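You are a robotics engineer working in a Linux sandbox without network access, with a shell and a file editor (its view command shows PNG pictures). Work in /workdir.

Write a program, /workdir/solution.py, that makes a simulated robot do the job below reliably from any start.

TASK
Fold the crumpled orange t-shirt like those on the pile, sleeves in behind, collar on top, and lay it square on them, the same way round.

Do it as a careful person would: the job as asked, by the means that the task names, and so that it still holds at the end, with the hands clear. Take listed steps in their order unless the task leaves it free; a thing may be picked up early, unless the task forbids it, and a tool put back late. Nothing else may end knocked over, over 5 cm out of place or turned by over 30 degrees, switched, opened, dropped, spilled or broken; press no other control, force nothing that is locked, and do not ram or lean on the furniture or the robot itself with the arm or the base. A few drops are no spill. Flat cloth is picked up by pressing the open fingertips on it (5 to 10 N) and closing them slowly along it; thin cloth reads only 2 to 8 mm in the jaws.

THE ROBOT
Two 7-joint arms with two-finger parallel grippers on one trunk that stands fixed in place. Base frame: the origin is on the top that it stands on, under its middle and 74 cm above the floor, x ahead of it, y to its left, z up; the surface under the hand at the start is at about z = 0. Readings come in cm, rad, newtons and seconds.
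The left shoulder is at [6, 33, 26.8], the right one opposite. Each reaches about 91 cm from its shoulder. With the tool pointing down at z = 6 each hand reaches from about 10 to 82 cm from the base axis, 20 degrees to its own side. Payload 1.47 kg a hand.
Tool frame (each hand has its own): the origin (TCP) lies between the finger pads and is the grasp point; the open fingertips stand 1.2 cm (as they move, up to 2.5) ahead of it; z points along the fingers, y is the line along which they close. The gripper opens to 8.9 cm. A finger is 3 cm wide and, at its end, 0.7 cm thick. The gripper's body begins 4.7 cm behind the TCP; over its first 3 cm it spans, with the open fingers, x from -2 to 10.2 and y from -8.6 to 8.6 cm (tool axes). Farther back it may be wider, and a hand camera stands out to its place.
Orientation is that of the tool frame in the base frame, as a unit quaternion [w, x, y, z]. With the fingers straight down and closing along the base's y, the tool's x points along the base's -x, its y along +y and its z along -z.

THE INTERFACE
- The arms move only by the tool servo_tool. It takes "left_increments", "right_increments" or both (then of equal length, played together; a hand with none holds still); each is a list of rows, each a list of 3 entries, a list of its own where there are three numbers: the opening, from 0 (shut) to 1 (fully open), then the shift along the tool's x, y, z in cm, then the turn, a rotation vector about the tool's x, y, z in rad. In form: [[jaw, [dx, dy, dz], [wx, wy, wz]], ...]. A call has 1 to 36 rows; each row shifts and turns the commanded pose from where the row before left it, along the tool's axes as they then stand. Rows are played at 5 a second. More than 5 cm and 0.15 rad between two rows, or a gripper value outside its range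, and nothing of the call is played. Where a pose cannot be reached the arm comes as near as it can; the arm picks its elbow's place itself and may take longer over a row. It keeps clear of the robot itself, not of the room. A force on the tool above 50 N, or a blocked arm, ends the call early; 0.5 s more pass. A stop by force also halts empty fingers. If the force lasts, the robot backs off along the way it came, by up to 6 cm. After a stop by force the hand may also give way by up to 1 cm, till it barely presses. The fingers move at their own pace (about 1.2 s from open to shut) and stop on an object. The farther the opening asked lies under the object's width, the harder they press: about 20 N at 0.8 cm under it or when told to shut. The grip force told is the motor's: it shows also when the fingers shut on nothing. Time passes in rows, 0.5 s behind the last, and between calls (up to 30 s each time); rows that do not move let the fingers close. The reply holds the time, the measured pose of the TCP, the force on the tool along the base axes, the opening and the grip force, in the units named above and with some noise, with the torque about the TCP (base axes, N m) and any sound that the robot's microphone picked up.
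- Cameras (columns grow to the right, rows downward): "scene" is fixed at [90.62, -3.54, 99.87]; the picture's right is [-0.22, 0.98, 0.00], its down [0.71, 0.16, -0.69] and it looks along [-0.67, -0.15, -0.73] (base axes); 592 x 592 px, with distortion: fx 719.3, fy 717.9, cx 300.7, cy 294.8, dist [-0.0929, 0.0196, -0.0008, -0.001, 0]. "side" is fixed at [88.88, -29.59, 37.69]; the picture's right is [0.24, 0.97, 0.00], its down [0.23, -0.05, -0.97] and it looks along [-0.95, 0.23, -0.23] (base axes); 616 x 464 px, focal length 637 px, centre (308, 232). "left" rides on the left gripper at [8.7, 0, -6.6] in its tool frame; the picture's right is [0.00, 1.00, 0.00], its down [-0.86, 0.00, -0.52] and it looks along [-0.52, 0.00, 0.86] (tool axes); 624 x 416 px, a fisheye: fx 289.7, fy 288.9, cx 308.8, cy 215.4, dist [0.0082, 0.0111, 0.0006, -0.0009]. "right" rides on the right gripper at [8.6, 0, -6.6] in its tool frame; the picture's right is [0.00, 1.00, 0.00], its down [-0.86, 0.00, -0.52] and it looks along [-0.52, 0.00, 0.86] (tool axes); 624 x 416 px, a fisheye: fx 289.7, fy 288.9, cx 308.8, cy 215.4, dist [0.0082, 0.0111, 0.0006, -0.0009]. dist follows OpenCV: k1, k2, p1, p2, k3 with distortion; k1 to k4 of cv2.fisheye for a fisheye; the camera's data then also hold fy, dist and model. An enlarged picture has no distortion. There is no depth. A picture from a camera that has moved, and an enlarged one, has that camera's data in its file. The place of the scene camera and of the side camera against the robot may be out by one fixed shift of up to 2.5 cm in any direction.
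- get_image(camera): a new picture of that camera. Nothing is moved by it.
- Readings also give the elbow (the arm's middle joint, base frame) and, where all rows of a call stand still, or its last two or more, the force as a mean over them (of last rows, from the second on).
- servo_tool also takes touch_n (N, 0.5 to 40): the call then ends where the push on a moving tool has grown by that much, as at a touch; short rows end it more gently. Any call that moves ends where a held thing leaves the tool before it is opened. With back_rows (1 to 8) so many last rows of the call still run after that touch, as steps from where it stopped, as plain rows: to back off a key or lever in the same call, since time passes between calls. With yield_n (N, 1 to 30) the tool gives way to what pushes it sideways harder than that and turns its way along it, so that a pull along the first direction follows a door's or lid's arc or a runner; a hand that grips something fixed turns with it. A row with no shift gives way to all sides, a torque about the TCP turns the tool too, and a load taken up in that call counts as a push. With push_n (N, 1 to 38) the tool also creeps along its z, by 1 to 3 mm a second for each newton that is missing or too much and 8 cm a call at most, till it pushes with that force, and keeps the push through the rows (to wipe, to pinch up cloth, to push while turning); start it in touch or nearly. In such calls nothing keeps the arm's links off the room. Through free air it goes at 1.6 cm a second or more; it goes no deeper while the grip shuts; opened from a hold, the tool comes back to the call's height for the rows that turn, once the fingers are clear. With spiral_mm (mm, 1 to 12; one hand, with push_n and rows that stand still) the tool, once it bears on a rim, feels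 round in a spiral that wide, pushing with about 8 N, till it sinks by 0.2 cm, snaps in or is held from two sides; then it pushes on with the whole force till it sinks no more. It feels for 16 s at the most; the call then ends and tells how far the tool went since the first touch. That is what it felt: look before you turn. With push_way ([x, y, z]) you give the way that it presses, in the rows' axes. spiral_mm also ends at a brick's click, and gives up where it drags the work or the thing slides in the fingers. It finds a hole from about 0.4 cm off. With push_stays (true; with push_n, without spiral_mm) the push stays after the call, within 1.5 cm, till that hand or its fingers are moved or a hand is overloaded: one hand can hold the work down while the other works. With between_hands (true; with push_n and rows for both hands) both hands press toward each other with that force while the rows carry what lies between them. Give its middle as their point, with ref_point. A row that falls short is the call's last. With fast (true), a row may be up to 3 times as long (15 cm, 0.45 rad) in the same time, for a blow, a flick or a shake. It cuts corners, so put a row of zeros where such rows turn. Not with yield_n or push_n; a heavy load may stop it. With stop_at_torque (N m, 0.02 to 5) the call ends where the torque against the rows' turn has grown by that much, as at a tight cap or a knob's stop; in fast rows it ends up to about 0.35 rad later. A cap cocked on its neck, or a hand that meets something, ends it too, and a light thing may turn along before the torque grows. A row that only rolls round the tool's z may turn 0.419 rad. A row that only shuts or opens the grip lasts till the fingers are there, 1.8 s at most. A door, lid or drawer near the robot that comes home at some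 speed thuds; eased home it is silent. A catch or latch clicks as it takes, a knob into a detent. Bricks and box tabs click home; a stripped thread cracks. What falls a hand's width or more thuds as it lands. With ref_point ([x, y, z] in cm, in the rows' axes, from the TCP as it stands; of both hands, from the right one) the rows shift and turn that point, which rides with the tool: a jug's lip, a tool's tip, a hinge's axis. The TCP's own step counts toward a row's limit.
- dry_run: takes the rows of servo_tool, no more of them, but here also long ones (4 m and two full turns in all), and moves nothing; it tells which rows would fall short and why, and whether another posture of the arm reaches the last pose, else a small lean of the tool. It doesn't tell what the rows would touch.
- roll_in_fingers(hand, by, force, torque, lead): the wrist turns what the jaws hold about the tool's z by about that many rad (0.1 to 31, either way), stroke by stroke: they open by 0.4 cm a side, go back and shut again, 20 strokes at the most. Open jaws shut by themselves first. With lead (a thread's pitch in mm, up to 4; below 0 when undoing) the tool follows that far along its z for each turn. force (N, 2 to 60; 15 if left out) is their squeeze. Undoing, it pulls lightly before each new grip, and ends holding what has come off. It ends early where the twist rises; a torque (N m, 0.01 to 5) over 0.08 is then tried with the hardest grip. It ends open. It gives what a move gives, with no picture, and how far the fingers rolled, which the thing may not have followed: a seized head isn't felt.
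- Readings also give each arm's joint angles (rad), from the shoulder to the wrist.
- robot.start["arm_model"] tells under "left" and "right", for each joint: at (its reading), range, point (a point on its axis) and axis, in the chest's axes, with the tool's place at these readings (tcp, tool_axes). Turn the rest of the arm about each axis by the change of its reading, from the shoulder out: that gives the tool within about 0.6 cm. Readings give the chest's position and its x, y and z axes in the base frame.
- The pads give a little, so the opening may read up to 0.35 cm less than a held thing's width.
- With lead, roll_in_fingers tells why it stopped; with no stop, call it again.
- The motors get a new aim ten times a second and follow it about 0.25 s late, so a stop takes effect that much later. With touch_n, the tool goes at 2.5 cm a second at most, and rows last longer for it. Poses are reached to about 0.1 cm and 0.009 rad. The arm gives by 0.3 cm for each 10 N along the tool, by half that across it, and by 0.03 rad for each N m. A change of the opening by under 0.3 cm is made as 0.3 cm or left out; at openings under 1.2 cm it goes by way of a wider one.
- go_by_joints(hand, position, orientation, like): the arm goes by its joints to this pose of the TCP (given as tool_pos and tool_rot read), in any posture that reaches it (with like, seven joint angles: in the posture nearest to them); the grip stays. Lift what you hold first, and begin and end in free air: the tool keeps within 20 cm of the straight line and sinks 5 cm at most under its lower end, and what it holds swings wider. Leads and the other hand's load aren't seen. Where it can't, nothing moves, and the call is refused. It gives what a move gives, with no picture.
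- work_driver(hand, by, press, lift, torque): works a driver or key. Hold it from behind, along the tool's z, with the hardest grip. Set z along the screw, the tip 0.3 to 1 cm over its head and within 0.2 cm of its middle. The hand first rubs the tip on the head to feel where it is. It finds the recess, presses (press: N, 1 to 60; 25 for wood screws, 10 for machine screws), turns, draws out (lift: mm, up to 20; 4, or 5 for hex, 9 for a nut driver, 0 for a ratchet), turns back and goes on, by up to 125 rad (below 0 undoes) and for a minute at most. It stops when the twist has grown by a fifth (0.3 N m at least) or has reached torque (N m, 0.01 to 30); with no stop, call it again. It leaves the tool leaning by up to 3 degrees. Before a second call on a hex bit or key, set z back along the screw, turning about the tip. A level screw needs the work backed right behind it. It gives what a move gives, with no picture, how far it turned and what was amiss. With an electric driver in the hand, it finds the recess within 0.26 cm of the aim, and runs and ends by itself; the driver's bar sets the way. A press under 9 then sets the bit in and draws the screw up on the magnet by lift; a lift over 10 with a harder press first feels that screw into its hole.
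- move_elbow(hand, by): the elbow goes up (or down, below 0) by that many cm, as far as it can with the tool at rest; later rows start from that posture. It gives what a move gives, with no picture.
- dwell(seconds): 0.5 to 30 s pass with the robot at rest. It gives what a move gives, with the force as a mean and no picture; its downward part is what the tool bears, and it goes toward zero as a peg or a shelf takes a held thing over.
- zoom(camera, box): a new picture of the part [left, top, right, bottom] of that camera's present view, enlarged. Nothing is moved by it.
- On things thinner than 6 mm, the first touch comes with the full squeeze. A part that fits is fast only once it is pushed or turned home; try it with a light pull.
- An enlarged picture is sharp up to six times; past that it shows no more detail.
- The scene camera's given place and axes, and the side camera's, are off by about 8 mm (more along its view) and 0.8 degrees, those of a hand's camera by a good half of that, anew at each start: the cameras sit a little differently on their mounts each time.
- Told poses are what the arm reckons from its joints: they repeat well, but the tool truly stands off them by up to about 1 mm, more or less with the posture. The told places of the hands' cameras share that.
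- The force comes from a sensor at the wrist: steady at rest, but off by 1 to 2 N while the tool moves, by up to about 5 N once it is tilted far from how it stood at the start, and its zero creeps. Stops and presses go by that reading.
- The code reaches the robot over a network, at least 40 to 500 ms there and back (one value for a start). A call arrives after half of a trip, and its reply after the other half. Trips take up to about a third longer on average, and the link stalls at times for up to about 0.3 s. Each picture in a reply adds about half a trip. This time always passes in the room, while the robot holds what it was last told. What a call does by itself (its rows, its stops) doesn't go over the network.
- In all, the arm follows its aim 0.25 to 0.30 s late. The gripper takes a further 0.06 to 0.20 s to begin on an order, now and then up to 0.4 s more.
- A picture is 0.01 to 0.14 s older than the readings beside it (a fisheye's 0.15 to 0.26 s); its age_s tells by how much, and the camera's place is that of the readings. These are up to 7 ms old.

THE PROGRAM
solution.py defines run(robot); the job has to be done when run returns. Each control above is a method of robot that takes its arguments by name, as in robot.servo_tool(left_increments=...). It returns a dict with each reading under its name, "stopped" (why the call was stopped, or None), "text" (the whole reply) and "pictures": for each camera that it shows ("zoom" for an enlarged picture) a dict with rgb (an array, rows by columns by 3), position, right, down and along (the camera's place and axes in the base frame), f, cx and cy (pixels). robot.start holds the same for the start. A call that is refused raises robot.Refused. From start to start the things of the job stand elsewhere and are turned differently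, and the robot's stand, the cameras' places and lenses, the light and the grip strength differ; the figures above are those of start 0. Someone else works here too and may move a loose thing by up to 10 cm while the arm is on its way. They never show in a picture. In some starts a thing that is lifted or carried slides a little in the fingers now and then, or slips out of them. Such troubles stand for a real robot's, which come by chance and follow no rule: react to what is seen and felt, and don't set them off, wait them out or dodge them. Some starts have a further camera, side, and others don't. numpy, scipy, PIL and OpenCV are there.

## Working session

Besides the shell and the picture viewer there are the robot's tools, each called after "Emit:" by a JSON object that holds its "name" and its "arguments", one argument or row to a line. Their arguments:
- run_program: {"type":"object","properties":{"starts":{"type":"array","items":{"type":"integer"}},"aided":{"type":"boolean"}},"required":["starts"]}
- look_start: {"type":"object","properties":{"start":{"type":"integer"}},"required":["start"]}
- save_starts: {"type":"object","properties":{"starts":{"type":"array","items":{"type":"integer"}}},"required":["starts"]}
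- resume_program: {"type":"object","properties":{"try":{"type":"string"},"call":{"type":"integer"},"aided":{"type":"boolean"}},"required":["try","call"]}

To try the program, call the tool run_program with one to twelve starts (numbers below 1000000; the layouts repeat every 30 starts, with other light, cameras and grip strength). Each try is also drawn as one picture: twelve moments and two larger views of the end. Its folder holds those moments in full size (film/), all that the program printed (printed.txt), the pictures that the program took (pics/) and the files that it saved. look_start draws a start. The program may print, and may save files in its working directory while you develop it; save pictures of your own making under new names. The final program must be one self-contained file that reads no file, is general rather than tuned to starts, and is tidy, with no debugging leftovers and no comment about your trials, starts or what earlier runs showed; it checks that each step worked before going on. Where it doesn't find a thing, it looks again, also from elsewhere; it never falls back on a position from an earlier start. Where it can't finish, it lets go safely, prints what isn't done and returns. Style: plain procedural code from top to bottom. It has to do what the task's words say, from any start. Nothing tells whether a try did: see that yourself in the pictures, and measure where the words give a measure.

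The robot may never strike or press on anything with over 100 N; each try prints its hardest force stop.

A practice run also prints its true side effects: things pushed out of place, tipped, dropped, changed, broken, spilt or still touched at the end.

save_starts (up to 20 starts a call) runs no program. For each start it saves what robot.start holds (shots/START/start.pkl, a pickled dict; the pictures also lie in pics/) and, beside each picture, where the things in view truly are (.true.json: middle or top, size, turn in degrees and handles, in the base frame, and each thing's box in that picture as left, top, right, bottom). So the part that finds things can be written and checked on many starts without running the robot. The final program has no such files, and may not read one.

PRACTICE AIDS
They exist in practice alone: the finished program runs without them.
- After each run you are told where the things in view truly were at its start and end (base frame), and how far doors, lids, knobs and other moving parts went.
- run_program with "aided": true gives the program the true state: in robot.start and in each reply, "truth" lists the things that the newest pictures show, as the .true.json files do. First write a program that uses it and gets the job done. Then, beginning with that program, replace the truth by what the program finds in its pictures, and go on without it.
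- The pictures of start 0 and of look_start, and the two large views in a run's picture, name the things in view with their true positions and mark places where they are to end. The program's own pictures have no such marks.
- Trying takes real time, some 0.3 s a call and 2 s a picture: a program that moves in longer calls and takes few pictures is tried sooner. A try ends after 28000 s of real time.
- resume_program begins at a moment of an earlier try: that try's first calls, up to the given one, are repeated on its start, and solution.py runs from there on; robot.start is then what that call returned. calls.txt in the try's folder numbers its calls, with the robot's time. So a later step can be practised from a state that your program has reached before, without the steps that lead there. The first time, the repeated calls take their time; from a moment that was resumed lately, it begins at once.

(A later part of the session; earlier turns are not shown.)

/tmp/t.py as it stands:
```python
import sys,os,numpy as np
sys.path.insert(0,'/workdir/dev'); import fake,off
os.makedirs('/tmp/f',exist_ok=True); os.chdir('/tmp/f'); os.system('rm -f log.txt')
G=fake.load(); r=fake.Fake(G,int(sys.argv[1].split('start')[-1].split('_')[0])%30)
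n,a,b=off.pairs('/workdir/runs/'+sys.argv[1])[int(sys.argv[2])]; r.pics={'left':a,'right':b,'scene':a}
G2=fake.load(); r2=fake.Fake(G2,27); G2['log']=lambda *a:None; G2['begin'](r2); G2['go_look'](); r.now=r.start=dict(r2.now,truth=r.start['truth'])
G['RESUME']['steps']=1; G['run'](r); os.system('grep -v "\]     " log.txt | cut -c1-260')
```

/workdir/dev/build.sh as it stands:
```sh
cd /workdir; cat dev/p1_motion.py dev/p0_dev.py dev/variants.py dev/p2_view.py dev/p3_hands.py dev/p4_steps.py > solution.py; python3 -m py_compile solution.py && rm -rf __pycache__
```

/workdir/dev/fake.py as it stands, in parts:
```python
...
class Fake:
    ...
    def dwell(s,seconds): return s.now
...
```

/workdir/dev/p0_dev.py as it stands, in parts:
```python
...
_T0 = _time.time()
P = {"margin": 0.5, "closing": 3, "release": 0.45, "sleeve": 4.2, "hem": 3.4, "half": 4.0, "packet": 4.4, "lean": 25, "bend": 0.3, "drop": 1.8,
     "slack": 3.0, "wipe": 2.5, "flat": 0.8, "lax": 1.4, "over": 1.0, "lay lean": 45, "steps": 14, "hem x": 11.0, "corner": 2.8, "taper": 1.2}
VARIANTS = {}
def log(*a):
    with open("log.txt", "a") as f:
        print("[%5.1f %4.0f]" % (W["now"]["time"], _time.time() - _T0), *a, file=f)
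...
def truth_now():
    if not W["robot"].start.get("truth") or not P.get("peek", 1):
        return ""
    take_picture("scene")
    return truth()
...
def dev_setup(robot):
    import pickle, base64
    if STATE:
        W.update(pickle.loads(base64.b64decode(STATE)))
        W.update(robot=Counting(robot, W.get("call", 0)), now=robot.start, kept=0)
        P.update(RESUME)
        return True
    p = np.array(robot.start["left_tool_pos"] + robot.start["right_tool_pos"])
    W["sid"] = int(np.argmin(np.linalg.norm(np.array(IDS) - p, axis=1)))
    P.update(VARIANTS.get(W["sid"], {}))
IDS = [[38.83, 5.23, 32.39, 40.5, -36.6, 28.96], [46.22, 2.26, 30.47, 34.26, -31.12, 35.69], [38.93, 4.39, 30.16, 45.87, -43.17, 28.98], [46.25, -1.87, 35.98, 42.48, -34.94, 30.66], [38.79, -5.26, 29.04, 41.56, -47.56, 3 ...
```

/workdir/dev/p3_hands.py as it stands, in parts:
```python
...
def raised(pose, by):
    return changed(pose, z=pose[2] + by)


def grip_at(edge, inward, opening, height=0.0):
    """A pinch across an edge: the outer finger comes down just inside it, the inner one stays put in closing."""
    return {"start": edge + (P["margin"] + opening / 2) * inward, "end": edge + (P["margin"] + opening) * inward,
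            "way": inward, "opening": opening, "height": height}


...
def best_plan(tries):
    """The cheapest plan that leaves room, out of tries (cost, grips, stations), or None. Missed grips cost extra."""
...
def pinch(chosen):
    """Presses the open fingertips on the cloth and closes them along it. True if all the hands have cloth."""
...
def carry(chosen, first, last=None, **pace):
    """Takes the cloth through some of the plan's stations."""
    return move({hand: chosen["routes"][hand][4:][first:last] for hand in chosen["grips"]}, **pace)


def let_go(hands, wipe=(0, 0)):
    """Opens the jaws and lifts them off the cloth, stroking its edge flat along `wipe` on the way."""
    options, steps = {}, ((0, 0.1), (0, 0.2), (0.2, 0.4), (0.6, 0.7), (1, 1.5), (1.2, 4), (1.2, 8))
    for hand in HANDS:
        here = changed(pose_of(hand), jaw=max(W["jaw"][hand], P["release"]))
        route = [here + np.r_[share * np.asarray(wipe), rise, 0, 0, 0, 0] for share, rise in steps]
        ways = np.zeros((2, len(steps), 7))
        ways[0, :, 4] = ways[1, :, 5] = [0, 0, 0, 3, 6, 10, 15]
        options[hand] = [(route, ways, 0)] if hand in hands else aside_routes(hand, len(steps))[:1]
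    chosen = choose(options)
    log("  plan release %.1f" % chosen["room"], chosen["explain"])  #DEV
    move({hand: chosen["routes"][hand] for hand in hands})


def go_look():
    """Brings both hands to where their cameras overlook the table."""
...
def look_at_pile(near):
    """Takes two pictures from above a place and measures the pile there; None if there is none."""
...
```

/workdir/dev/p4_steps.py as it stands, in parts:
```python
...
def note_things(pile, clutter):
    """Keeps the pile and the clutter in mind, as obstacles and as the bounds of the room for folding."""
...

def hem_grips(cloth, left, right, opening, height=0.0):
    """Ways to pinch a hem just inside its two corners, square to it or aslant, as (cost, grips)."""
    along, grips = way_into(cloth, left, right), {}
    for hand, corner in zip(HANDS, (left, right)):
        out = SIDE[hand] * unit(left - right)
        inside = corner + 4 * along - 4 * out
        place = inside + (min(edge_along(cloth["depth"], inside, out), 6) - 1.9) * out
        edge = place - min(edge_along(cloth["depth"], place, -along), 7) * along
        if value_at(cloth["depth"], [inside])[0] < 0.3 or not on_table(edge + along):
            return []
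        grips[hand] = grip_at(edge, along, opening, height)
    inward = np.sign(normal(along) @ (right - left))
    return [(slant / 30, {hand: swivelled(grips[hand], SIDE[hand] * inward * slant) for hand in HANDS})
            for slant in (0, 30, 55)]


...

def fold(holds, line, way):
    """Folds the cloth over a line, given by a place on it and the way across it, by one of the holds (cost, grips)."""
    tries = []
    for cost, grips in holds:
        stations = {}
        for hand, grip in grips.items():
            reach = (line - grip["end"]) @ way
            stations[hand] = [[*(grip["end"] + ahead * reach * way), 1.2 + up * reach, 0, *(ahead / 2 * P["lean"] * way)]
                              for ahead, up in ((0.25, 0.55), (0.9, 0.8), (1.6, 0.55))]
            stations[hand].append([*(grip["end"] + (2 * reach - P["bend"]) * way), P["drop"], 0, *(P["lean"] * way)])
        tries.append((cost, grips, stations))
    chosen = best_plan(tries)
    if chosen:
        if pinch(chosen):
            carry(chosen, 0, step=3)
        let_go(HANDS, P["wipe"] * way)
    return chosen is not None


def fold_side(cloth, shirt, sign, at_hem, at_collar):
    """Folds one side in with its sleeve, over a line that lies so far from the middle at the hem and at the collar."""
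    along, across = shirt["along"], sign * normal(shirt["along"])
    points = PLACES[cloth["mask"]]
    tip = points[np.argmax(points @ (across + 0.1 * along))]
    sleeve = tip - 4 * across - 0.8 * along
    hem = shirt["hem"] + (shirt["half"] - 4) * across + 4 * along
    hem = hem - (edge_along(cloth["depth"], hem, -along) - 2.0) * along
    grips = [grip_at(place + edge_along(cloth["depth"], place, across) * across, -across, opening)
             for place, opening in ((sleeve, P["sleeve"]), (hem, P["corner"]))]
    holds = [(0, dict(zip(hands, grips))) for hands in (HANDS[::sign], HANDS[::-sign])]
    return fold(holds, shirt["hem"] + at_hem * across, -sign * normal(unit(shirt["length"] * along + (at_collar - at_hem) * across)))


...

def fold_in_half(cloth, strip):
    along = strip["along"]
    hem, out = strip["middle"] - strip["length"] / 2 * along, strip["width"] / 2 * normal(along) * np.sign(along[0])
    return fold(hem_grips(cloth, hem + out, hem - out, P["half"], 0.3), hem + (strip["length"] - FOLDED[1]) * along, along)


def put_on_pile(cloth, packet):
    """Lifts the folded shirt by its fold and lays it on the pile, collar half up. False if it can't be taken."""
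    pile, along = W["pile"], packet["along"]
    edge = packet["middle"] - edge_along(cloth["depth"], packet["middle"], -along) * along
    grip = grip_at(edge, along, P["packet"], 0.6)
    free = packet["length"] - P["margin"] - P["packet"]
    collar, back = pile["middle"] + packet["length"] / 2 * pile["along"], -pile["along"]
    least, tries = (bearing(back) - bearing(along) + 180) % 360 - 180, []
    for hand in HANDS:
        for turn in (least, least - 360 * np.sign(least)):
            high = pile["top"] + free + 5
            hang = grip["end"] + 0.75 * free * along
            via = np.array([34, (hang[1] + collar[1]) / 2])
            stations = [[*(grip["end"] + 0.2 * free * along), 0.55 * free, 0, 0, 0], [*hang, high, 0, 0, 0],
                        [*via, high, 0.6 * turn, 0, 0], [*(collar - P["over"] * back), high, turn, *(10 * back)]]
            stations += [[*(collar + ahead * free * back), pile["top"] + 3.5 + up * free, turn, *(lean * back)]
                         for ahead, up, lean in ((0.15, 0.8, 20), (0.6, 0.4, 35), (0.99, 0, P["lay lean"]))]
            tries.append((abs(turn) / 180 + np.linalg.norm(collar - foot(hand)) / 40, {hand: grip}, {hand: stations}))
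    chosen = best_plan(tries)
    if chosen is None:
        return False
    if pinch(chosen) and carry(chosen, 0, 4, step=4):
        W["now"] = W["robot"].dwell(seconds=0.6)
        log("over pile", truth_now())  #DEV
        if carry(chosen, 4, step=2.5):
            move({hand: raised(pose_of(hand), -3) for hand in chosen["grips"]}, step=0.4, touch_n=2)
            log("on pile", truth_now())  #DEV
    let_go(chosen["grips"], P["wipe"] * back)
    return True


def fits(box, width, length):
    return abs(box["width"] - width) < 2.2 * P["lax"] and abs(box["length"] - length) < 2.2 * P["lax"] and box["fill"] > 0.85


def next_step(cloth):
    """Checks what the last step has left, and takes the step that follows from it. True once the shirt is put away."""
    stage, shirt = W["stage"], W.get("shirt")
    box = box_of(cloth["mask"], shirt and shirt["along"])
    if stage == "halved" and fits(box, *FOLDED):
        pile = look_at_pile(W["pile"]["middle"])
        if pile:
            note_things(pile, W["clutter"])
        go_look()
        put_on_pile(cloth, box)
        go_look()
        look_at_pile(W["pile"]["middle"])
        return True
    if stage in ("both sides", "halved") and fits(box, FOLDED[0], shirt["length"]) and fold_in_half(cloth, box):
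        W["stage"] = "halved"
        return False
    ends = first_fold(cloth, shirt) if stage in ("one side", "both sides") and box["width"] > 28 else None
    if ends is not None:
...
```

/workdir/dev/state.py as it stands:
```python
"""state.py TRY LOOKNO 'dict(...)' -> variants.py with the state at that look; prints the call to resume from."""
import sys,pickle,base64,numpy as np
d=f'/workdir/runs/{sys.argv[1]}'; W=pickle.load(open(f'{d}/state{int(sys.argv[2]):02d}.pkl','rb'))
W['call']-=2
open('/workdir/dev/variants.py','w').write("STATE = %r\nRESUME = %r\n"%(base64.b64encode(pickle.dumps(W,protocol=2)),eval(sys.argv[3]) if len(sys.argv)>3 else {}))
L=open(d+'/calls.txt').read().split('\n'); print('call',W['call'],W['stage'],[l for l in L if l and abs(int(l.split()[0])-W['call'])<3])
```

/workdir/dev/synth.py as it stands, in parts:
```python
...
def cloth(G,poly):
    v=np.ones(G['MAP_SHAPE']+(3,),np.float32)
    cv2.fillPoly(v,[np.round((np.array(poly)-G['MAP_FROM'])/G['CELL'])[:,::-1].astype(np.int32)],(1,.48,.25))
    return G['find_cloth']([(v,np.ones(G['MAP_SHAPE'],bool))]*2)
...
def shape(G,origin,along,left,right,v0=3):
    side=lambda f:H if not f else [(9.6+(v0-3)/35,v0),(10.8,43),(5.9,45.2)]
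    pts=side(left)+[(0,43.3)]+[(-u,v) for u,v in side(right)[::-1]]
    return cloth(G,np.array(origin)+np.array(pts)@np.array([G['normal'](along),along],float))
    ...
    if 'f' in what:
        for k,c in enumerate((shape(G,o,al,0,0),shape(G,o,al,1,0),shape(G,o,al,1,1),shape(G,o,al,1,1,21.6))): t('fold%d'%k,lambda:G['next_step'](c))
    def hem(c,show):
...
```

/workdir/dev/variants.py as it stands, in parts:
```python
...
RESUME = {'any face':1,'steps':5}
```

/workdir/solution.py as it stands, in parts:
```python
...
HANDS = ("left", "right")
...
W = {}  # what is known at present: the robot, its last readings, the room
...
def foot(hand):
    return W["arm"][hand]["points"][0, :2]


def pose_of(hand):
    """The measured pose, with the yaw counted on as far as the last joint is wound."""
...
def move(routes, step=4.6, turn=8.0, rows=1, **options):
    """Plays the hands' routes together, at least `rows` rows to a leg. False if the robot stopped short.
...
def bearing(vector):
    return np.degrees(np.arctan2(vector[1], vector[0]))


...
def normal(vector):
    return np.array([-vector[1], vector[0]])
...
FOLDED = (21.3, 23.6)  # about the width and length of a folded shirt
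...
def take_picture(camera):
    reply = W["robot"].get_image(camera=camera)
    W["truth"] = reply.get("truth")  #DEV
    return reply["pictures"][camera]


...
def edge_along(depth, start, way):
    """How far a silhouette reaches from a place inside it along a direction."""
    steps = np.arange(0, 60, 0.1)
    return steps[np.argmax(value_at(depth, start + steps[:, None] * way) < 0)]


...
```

View /workdir/dev/a.png

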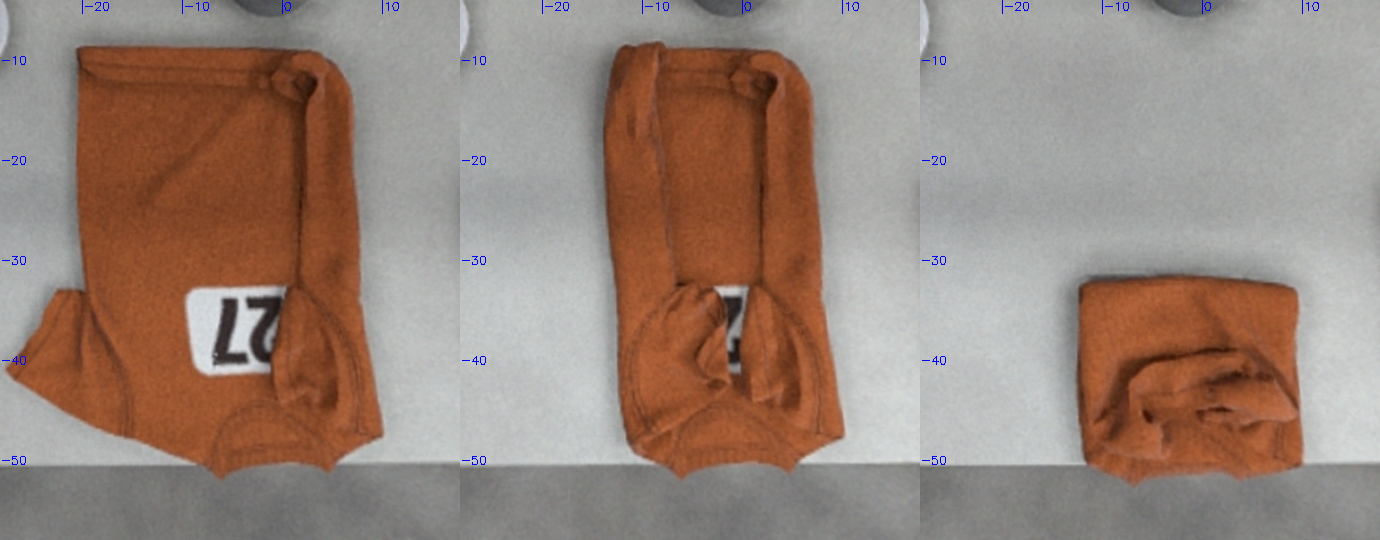

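```bash
cd /workdir; python3 - <<'E'
s=open('dev/p3_hands.py').read()
s=s.replace('''def grip_at(edge, inward, opening, height=0.0):''','''def grip_at(edge, inward, opening, height=0.0, margin=0.5):''')
s=s.replace('''(P["margin"] + opening / 2)''','(margin + opening / 2)').replace('(P["margin"] + opening)','(margin + opening)')
s=s.replace("((0, 0.1), (0, 0.2), (0.2, 0.4), (0.6, 0.7), (1, 1.5), (1.2, 4), (1.2, 8))","((0.2, 0), (0.45, 0), (0.7, 0.1), (0.9, 0.5), (1, 1.8), (1, 4.5), (1, 8))")
open('dev/p3_hands.py','w').write(s)
s=open('dev/p4_steps.py').read()
s=s.replace("def hem_grips(cloth, left, right, opening, height=0.0):","def hem_grips(cloth, left, right, opening, height=0.0, margin=0.5):").replace("grip_at(edge, along, opening, height)","grip_at(edge, along, opening, height, margin)")
s=s.replace("def fold(holds, line, way):","def fold(holds, line, way, drop, wipe):")
s=s.replace('1.2 + up * reach, 0, *(ahead / 2','0.6 * drop + up * reach, 0, *(ahead / 2').replace('(2 * reach - P["bend"]) * way), P["drop"], 0','(2 * reach - 0.4 * drop) * way), drop, 0').replace('let_go(HANDS, P["wipe"] * way)','let_go(HANDS, wipe * way)')
s=s.replace('''(at_collar - at_hem) * across)))''','''(at_collar - at_hem) * across)), P["drop"], P["wipe"])''')
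a=s.index('def fold_in_half'); b=s.index('def fits')
s=s[:a]+'''def fold_in_half(cloth, strip):
    way = -strip["along"] if P["collar first"] else strip["along"]
    end, out = strip["middle"] - strip["length"] / 2 * way, strip["width"] / 2 * normal(way) * np.sign(way[0])
    line = end + (P["collar half"] if P["collar first"] else strip["length"] - P["collar half"]) * way
    return fold(hem_grips(cloth, end + out, end - out, P["half"], 0.3, P["half margin"]), line, way, P["half drop"], P["half wipe"])


def put_on_pile(cloth, packet):
    """Lifts the folded shirt by its fold and lays it on the pile, collar half up. False if it can't be taken."""
    pile, along = W["pile"], packet["along"] * (-1 if P["collar first"] else 1)
    edge = packet["middle"] - edge_along(cloth["depth"], packet["middle"], -along) * along
    grip = grip_at(edge, along, P["packet"], 0.6, P["packet margin"])
    free = FOLDED[1] - P["packet margin"] - P["packet"]
    collar, back = pile["middle"] + FOLDED[1] / 2 * pile["along"], -pile["along"]
    least, tries = (bearing(-back if P["collar first"] else back) - bearing(along) + 180) % 360 - 180, []
    for hand in HANDS:
        for turn in (least, least - 360 * np.sign(least)):
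            high = pile["top"] + free + 5
            hang = grip["end"] + 0.75 * free * along
            hang[0] = max(hang[0], 24)
            via = np.array([34, (hang[1] + collar[1]) / 2])
            stations = [[*(grip["end"] + 0.1 * free * along), 0.55 * free, 0, 0, 0], [*hang, high, 0, 0, 0],
                        [*via, high, 0.6 * turn, 0, 0], [*(collar - P["over"] * back), high, turn, 0, 0]]
            stations += [[*(collar + ahead * free * back), pile["top"] + 3.5 + up * free, turn, *(lean * P["lay lean"] * back)]
                         for ahead, up, lean in ((0.15, 0.8, 0.4), (0.6, 0.4, 0.8), (0.99, 0, 1))]
            tries.append((abs(turn) / 180 + np.linalg.norm(collar - foot(hand)) / 40, {hand: grip}, {hand: stations}))
    chosen = best_plan(tries)
    if chosen is None:
        return False
    if pinch(chosen) and carry(chosen, 0, 4, step=4):
        W["now"] = W["robot"].dwell(seconds=0.6)
        log("over pile", truth_now())  #DEV
        take_picture("side" if "side" in W["robot"].start["pictures"] else "scene")  #DEV
        if carry(chosen, 4, step=2.5):
            move({hand: raised(pose_of(hand), -3) for hand in chosen["grips"]}, step=0.4, touch_n=2)
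            log("on pile", truth_now())  #DEV
    let_go(chosen["grips"], P["packet wipe"] * back)
    return True


'''+s[b:]
s=s.replace('''    if stage == "halved" and fits(box, *FOLDED):
        pile = look_at_pile(W["pile"]["middle"])
        if pile:
            note_things(pile, W["clutter"])
        go_look()
''','''    if stage == "halved" and (fits(box, *FOLDED) or P.get("force") and box["length"] < 30):
        if P.get("pile look", 1):  #DEV
          pile = look_at_pile(W["pile"]["middle"])
          if pile:
            note_things(pile, W["clutter"])
          go_look()
''')
open('dev/p4_steps.py','w').write(s)
s=open('dev/p0_dev.py').read()
s=s.replace('"taper": 1.2}','"taper": 1.2,\n     "collar first": 1, "collar half": 24.2, "half margin": 0.6, "half drop": 3.5, "half wipe": 2.5, "packet margin": 0.5, "packet wipe": 3}').replace('"half": 4.0, "packet": 4.4','"half": 3.2, "packet": 3.8').replace('"lay lean": 45','"lay lean": 0').replace('"drop": 1.8','"drop": 2.0')
s=s.replace('''        P.update(RESUME)
''','''        P.update(RESUME)
        if "by time" in P:
            P.update(P["by time"][min(P["by time"], key=lambda t: abs(t - robot.start["time"]))])
            log("P", {k: v for k, v in P.items() if k != "by time"})
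''')
open('dev/p0_dev.py','w').write(s)
E
echo > dev/variants.py; sh dev/build.sh; python3 - <<'E'
s=open('/workdir/dev/synth.py').read()
s=s.replace("shape(G,o,al,1,1,21.6))","shape(G,o+43.2*al,-al,1,1,21.6))")
open('/workdir/dev/synth.py','w').write(s)
E
python3 dev/synth.py f | grep -v "hems\|flat?\|first fold\|release [2-5]" | cut -c1-150 | grep -A5 "fold1\|^[AB]" | grep -v "fold0\|^--"
python3 dev/state.py 009_start27 3 "{'any face':1,'steps':2,'force':1,'pile look':0,'end look':0,'by time':{195.2:{},196.3:{'collar first':0,'half margin':-0.9,'half':3.6,'packet margin':-1.3,'packet':3.9,'lay lean':45,'half wipe':3.5}}}"; sh dev/build.sh; python3 /tmp/t.py 009_start27 2 2>/dev/null | cut -c1-200; grep -n "P\[\"margin\"\]\|P\[\"bend\"\]" solution.py
```

```text
A32 (np.float64(-45.0), np.float64(20.5))
        plan ['left', 'right'] room 2.9 cost 0.3 it1 bend 0.2  tilts [0, 0]
        plan ['right', 'left'] room 2.8 cost 0.5 it1 bend 0.2  tilts [0, 1]
   fold1 False both sides cpu 0.3 sim 15.1 miss 0.1
        plan ['right'] room 2.6 cost -65.7 it1 bend 0.0  tilts [0]
   fold2 False open cpu 0.3 sim 19.4 miss 4.5
        plan ['right'] room 4.4 cost -41.2 it0 bend 0.0  tilts [0]
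   fold3 False open cpu 0.3 sim 18.4 miss 0.0
A42 (np.float64(-45.0), np.float64(30.5))
        plan ['left', 'right'] room 2.9 cost 0.2 it1 bend 0.2  tilts [0, 0]
        plan ['right', 'left'] room 2.9 cost 0.2 it1 bend 0.2  tilts [0, 0]
   fold1 False both sides cpu 0.3 sim 15.3 miss 0.1
        plan ['right'] room 2.7 cost -65.5 it2 bend 2.9  tilts [13]
   fold2 False open cpu 0.4 sim 18.8 miss 0.2
        plan ['right'] room 2.8 cost -40.7 it2 bend 1.0  tilts [2]
   fold3 False open cpu 0.5 sim 24.2 miss 0.1
B53 (np.float64(-40.5), np.float64(22.45))
        plan ['left', 'right'] room 2.6 cost 0.8 it1 bend 0.4  tilts [0, 1]
        plan release 0.8 it1 bend 0.6 Rself 0.8@2 = 2.0@6
        plan ['right', 'left'] room 3.0 cost 0.1 it1 bend 0.1  tilts [0, 0]
   fold1 False both sides cpu 0.3 sim 15.1 miss 0.1
        plan ['right'] room 2.4 cost -64.9 it2 bend 2.4  tilts [13]
   fold2 False open cpu 0.4 sim 18.8 miss 0.1
        plan ['right'] room 4.1 cost -41.1 it0 bend 0.0  tilts [0]
   fold3 False open cpu 0.3 sim 19.6 miss 0.0
B58 (np.float64(-40.5), np.float64(26.2))
        plan ['left', 'right'] room 2.9 cost 0.2 it1 bend 0.0  tilts [0, 0]
        plan ['right', 'left'] room 2.3 cost 1.4 it0 bend 0.0  tilts [0, 0]
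   fold1 False both sides cpu 0.4 sim 15.3 miss 0.5
        plan ['left', 'right'] room 2.8 cost 0.5 it1 bend 0.6  tilts [0, 0]
   fold2 False halved cpu 0.4 sim 19.3 miss 0.0
        plan ['right'] room 4.7 cost 1.6 it0 bend 0.0  tilts [0]
   fold3 True halved cpu 0.4 sim 27.1 miss 0.1
B63 (np.float64(-45.0), np.float64(21.2))
        plan ['left', 'right'] room 2.5 cost 1.0 it0 bend 0.0  tilts [0, 0]
        plan ['right', 'left'] room 3.4 cost 0.0 it0 bend 0.0  tilts [0, 0]
   fold1 False both sides cpu 0.3 sim 15.1 miss 0.2
        plan ['left', 'right'] room 2.9 cost 0.3 it1 bend 0.2  tilts [0, 0]
        plan release 1.7 it1 bend 0.1 Rjoints 1.7@2
   fold2 False halved cpu 0.5 sim 19.3 miss 0.0
        plan ['right'] room 4.9 cost 1.8 it0 bend 0.0  tilts [0]
   fold3 True halved cpu 0.4 sim 26.9 miss 0.0
B63b (np.float64(-40.5), np.float64(27.400000000000002))
        plan ['left', 'right'] room 2.7 cost 0.6 it1 bend 0.0  tilts [0, 0]
        plan ['right', 'left'] room 4.2 cost 0.1 it0 bend 0.0  tilts [0, 0]
   fold1 False both sides cpu 0.3 sim 16.5 miss 0.5
        plan ['left', 'right'] room 3.0 cost 0.1 it1 bend 0.3  tilts [0, 0]
   fold2 False halved cpu 0.5 sim 19.3 miss 0.0
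        plan ['right'] room 4.9 cost 1.7 it0 bend 0.0  tilts [0]
   fold3 True halved cpu 0.4 sim 27.1 miss 0.0
call 87 both sides ['85 187.6 s servo_tool', '86 191.2 s servo_tool', '87 195.2 s go_by_joints', '88 195.6 s get_image', '89 196.3 s get_image']
[  6.3    0] P {'margin': 0.5, 'closing': 3, 'release': 0.45, 'sleeve': 4.2, 'hem': 3.4, 'half': 3.2, 'packet': 3.8, 'lean': 25, 'bend': 0.3, 'drop': 2.0, 'slack': 3.0, 'wipe': 2.5, 'flat': 0.8, 'lax'
[  6.3    0]   back 5.0 it0 bend 0.0 
[  7.6    0] LOOK 1 both_sides area 428 print 0 call 90 {'middle': [42.04, -0.56], 'along': [-0.02, 1.0], 'width': 20.49, 'length': 22.68, 'fill': 0.92} {'own_corners': [[35.8, -6.4, 0.6], [33.9, -11.
[  7.6    0]   back 5.0 it0 bend 0.0 
```

```bash
cd /workdir; ls; ls dev; wc -l dev/p*.py dev/variants.py; cat dev/p0_dev.py
```

```text
dev
pics
runs
shots
solution.py
start0
a.png
a.py
b.png
big.py
build.sh
cam.py
data.pkl
data.py
e1.py
e2.py
e3.py
fake.py
kin.py
lib0.py
m_left.png
m_right.png
m_scene.png
mont.py
off.py
p0_dev.py
p1_motion.py
p2_old.py
p2_view.py
p3_hands.py
p3_old.py
p4_old.py
p4_steps.py
piles.json
replay.py
rows.py
sheet.py
state.py
sum.py
synth.py
variants.py
x1.py
    70 dev/p0_dev.py
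   288 dev/p1_motion.py
   217 dev/p2_old.py
   232 dev/p2_view.py
   211 dev/p3_hands.py
   185 dev/p3_old.py
   363 dev/p4_old.py
   378 dev/p4_steps.py
     2 dev/variants.py
  1946 total
import time as _time
_T0 = _time.time()
P = {"margin": 0.5, "closing": 3, "release": 0.45, "sleeve": 4.2, "hem": 3.4, "half": 3.2, "packet": 3.8, "lean": 25, "bend": 0.3, "drop": 2.0,
     "slack": 3.0, "wipe": 2.5, "flat": 0.8, "lax": 1.4, "over": 1.0, "lay lean": 0, "steps": 14, "hem x": 11.0, "corner": 2.8, "taper": 1.2,
     "collar first": 1, "collar half": 24.2, "half margin": 0.6, "half drop": 3.5, "half wipe": 2.5, "packet margin": 0.5, "packet wipe": 3}
VARIANTS = {}
def log(*a):
    with open("log.txt", "a") as f:
        print("[%5.1f %4.0f]" % (W["now"]["time"], _time.time() - _T0), *a, file=f)
def note_reply(paths=None):
    n = W["now"]
    log("   ", *["%s %s g%.2f F%s" % (h[0], np.round(pose_of(h)[:6], 1).tolist(), n[h + "_finger_gap"], n[h + "_ft_force"]) for h in (paths or HANDS)])
    for l in n["text"].split("\n"):
        if "reach" in l or "stopp" in l or "sound" in l or "heard" in l:
            log("    !!", l[:150])
def truth():
    for t in W.get("truth") or []:
        if t["name"] == "orange t-shirt":
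            return {k: t.get(k) for k in ("own_corners", "neck", "top_z", "lies_open", "centre")}
def truth_now():
    if not W["robot"].start.get("truth") or not P.get("peek", 1):
        return ""
    take_picture("scene")
    return truth()
def keep(name, image):
    W["kept"] = W.get("kept", 0) + 1
    cv2.imwrite("v%02d_%s.png" % (W["kept"], name), image[:, :, ::-1] if image.ndim == 3 else image)
def show(view, near=None):
    im = np.ascontiguousarray((np.clip(view, 0, 1.3) * 190).astype(np.uint8))
    if near is None:
        return im
    r, c = ((near - MAP_FROM) / CELL).astype(int) + 100
    return cv2.resize(np.pad(im, ((100, 100), (100, 100), (0, 0)))[r - 80:r + 80, c - 80:c + 80], (250, 250), interpolation=cv2.INTER_CUBIC)
def dev_look(views, cloth):
    import pickle
    im = show((views[0][0] + views[1][0]) / 2)[100:350, 165:455].copy()
    box = box_of(cloth["mask"]) if cloth else {}
    if cloth:
        cv2.putText(im, "a%d p%d %.1fx%.1f f%.2f" % (cloth["area"], cloth["print"], box["width"], box["length"], box["fill"]), (3, 244), 0, 0.45, (0, 0, 200), 1)
    keep(W["stage"].replace(" ", "_"), im)
    log("LOOK", W["kept"], W["stage"].replace(" ", "_"), "area %d print %d call %d" % (cloth["area"] if cloth else 0, cloth["print"] if cloth else 0, W["robot"].calls), {k: np.round(v, 2).tolist() for k, v in box.items()}, truth())
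    pickle.dump(dict({k: v for k, v in W.items() if k not in ("robot", "now", "truth")}, call=W["robot"].calls), open("state%02d.pkl" % W["kept"], "wb"), protocol=2)
def dev_end():
    if P.get("end look", 1):
        views = [top_view(take_picture(hand), 0.5) for hand in HANDS]
        dev_look(views, find_cloth(views))
class Counting:
    def __init__(s, robot, calls=0):
        s.robot, s.calls, s.start, s.Refused = robot, calls, robot.start, robot.Refused
    def __getattr__(s, name):
        def call(**k):
            r = getattr(s.robot, name)(**k)
            s.calls += 1
            return r
        return call
STATE = None
def dev_setup(robot):
    import pickle, base64
    if STATE:
        W.update(pickle.loads(base64.b64decode(STATE)))
        W.update(robot=Counting(robot, W.get("call", 0)), now=robot.start, kept=0)
        P.update(RESUME)
        if "by time" in P:
            P.update(P["by time"][min(P["by time"], key=lambda t: abs(t - robot.start["time"]))])
            log("P", {k: v for k, v in P.items() if k != "by time"})
        return True
    p = np.array(robot.start["left_tool_pos"] + robot.start["right_tool_pos"])
    W["sid"] = int(np.argmin(np.linalg.norm(np.array(IDS) - p, axis=1)))
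    P.update(VARIANTS.get(W["sid"], {}))
IDS = [[38.83, 5.23, 32.39, 40.5, -36.6, 28.96], [46.22, 2.26, 30.47, 34.26, -31.12, 35.69], [38.93, 4.39, 30.16, 45.87, -43.17, 28.98], [46.25, -1.87, 35.98, 42.48, -34.94, 30.66], [38.79, -5.26, 29.04, 41.56, -47.56, 34.35], [38.46, -7.33, 33.71, 40.67, -44.2, 28.57], [39.06, -2.67, 35.45, 37.1, -43.67, 30.26], [49.11, 1.58, 31.29, 42.64, -45.25, 32.78], [53.83, -2.22, 26.16, 42.32, -48.48, 32.9], [38.71, -5.88, 31.0, 37.78, -51.77, 35.28], [48.85, 3.41, 26.74, 44.14, -46.5, 28.18], [31.95, -2.87, 36.68, 40.65, -49.55, 29.57], [38.54, -6.91, 34.78, 41.8, -48.52, 27.9], [41.72, 20.03, 31.31, 36.69, -13.68, 36.27], [36.5, 14.16, 36.08, 42.66, -17.89, 27.89], [35.49, 16.52, 33.05, 36.28, -14.76, 32.55], [46.66, 20.85, 26.18, 42.69, -17.97, 27.01], [46.27, -1.86, 35.39, 34.18, -45.37, 34.69], [46.24, -2.01, 32.89, 40.37, -51.8, 31.95], [38.88, -4.73, 29.6, 41.49, -48.83, 29.57], [46.3, -1.92, 28.72, 31.49, -46.46, 28.82], [39.01, 3.44, 31.14, 36.56, -28.33, 35.58], [45.57, -8.14, 25.97, 33.25, -51.33, 36.75], [38.94, 4.31, 32.47, 45.03, -36.76, 27.5], [42.98, 17.11, 29.65, 44.12, -13.74, 27.5], [31.79, -3.89, 36.65, 38.27, -51.37, 35.12], [40.07, 23.19, 33.9, 41.42, -20.65, 31.22], [46.26, 2.81, 35.17, 38.05, -37.48, 30.49], [46.17, 3.2, 26.36, 33.98, -31.4, 35.17], [42.58, 18.07, 30.44, 37.66, -10.65, 36.11]]
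```

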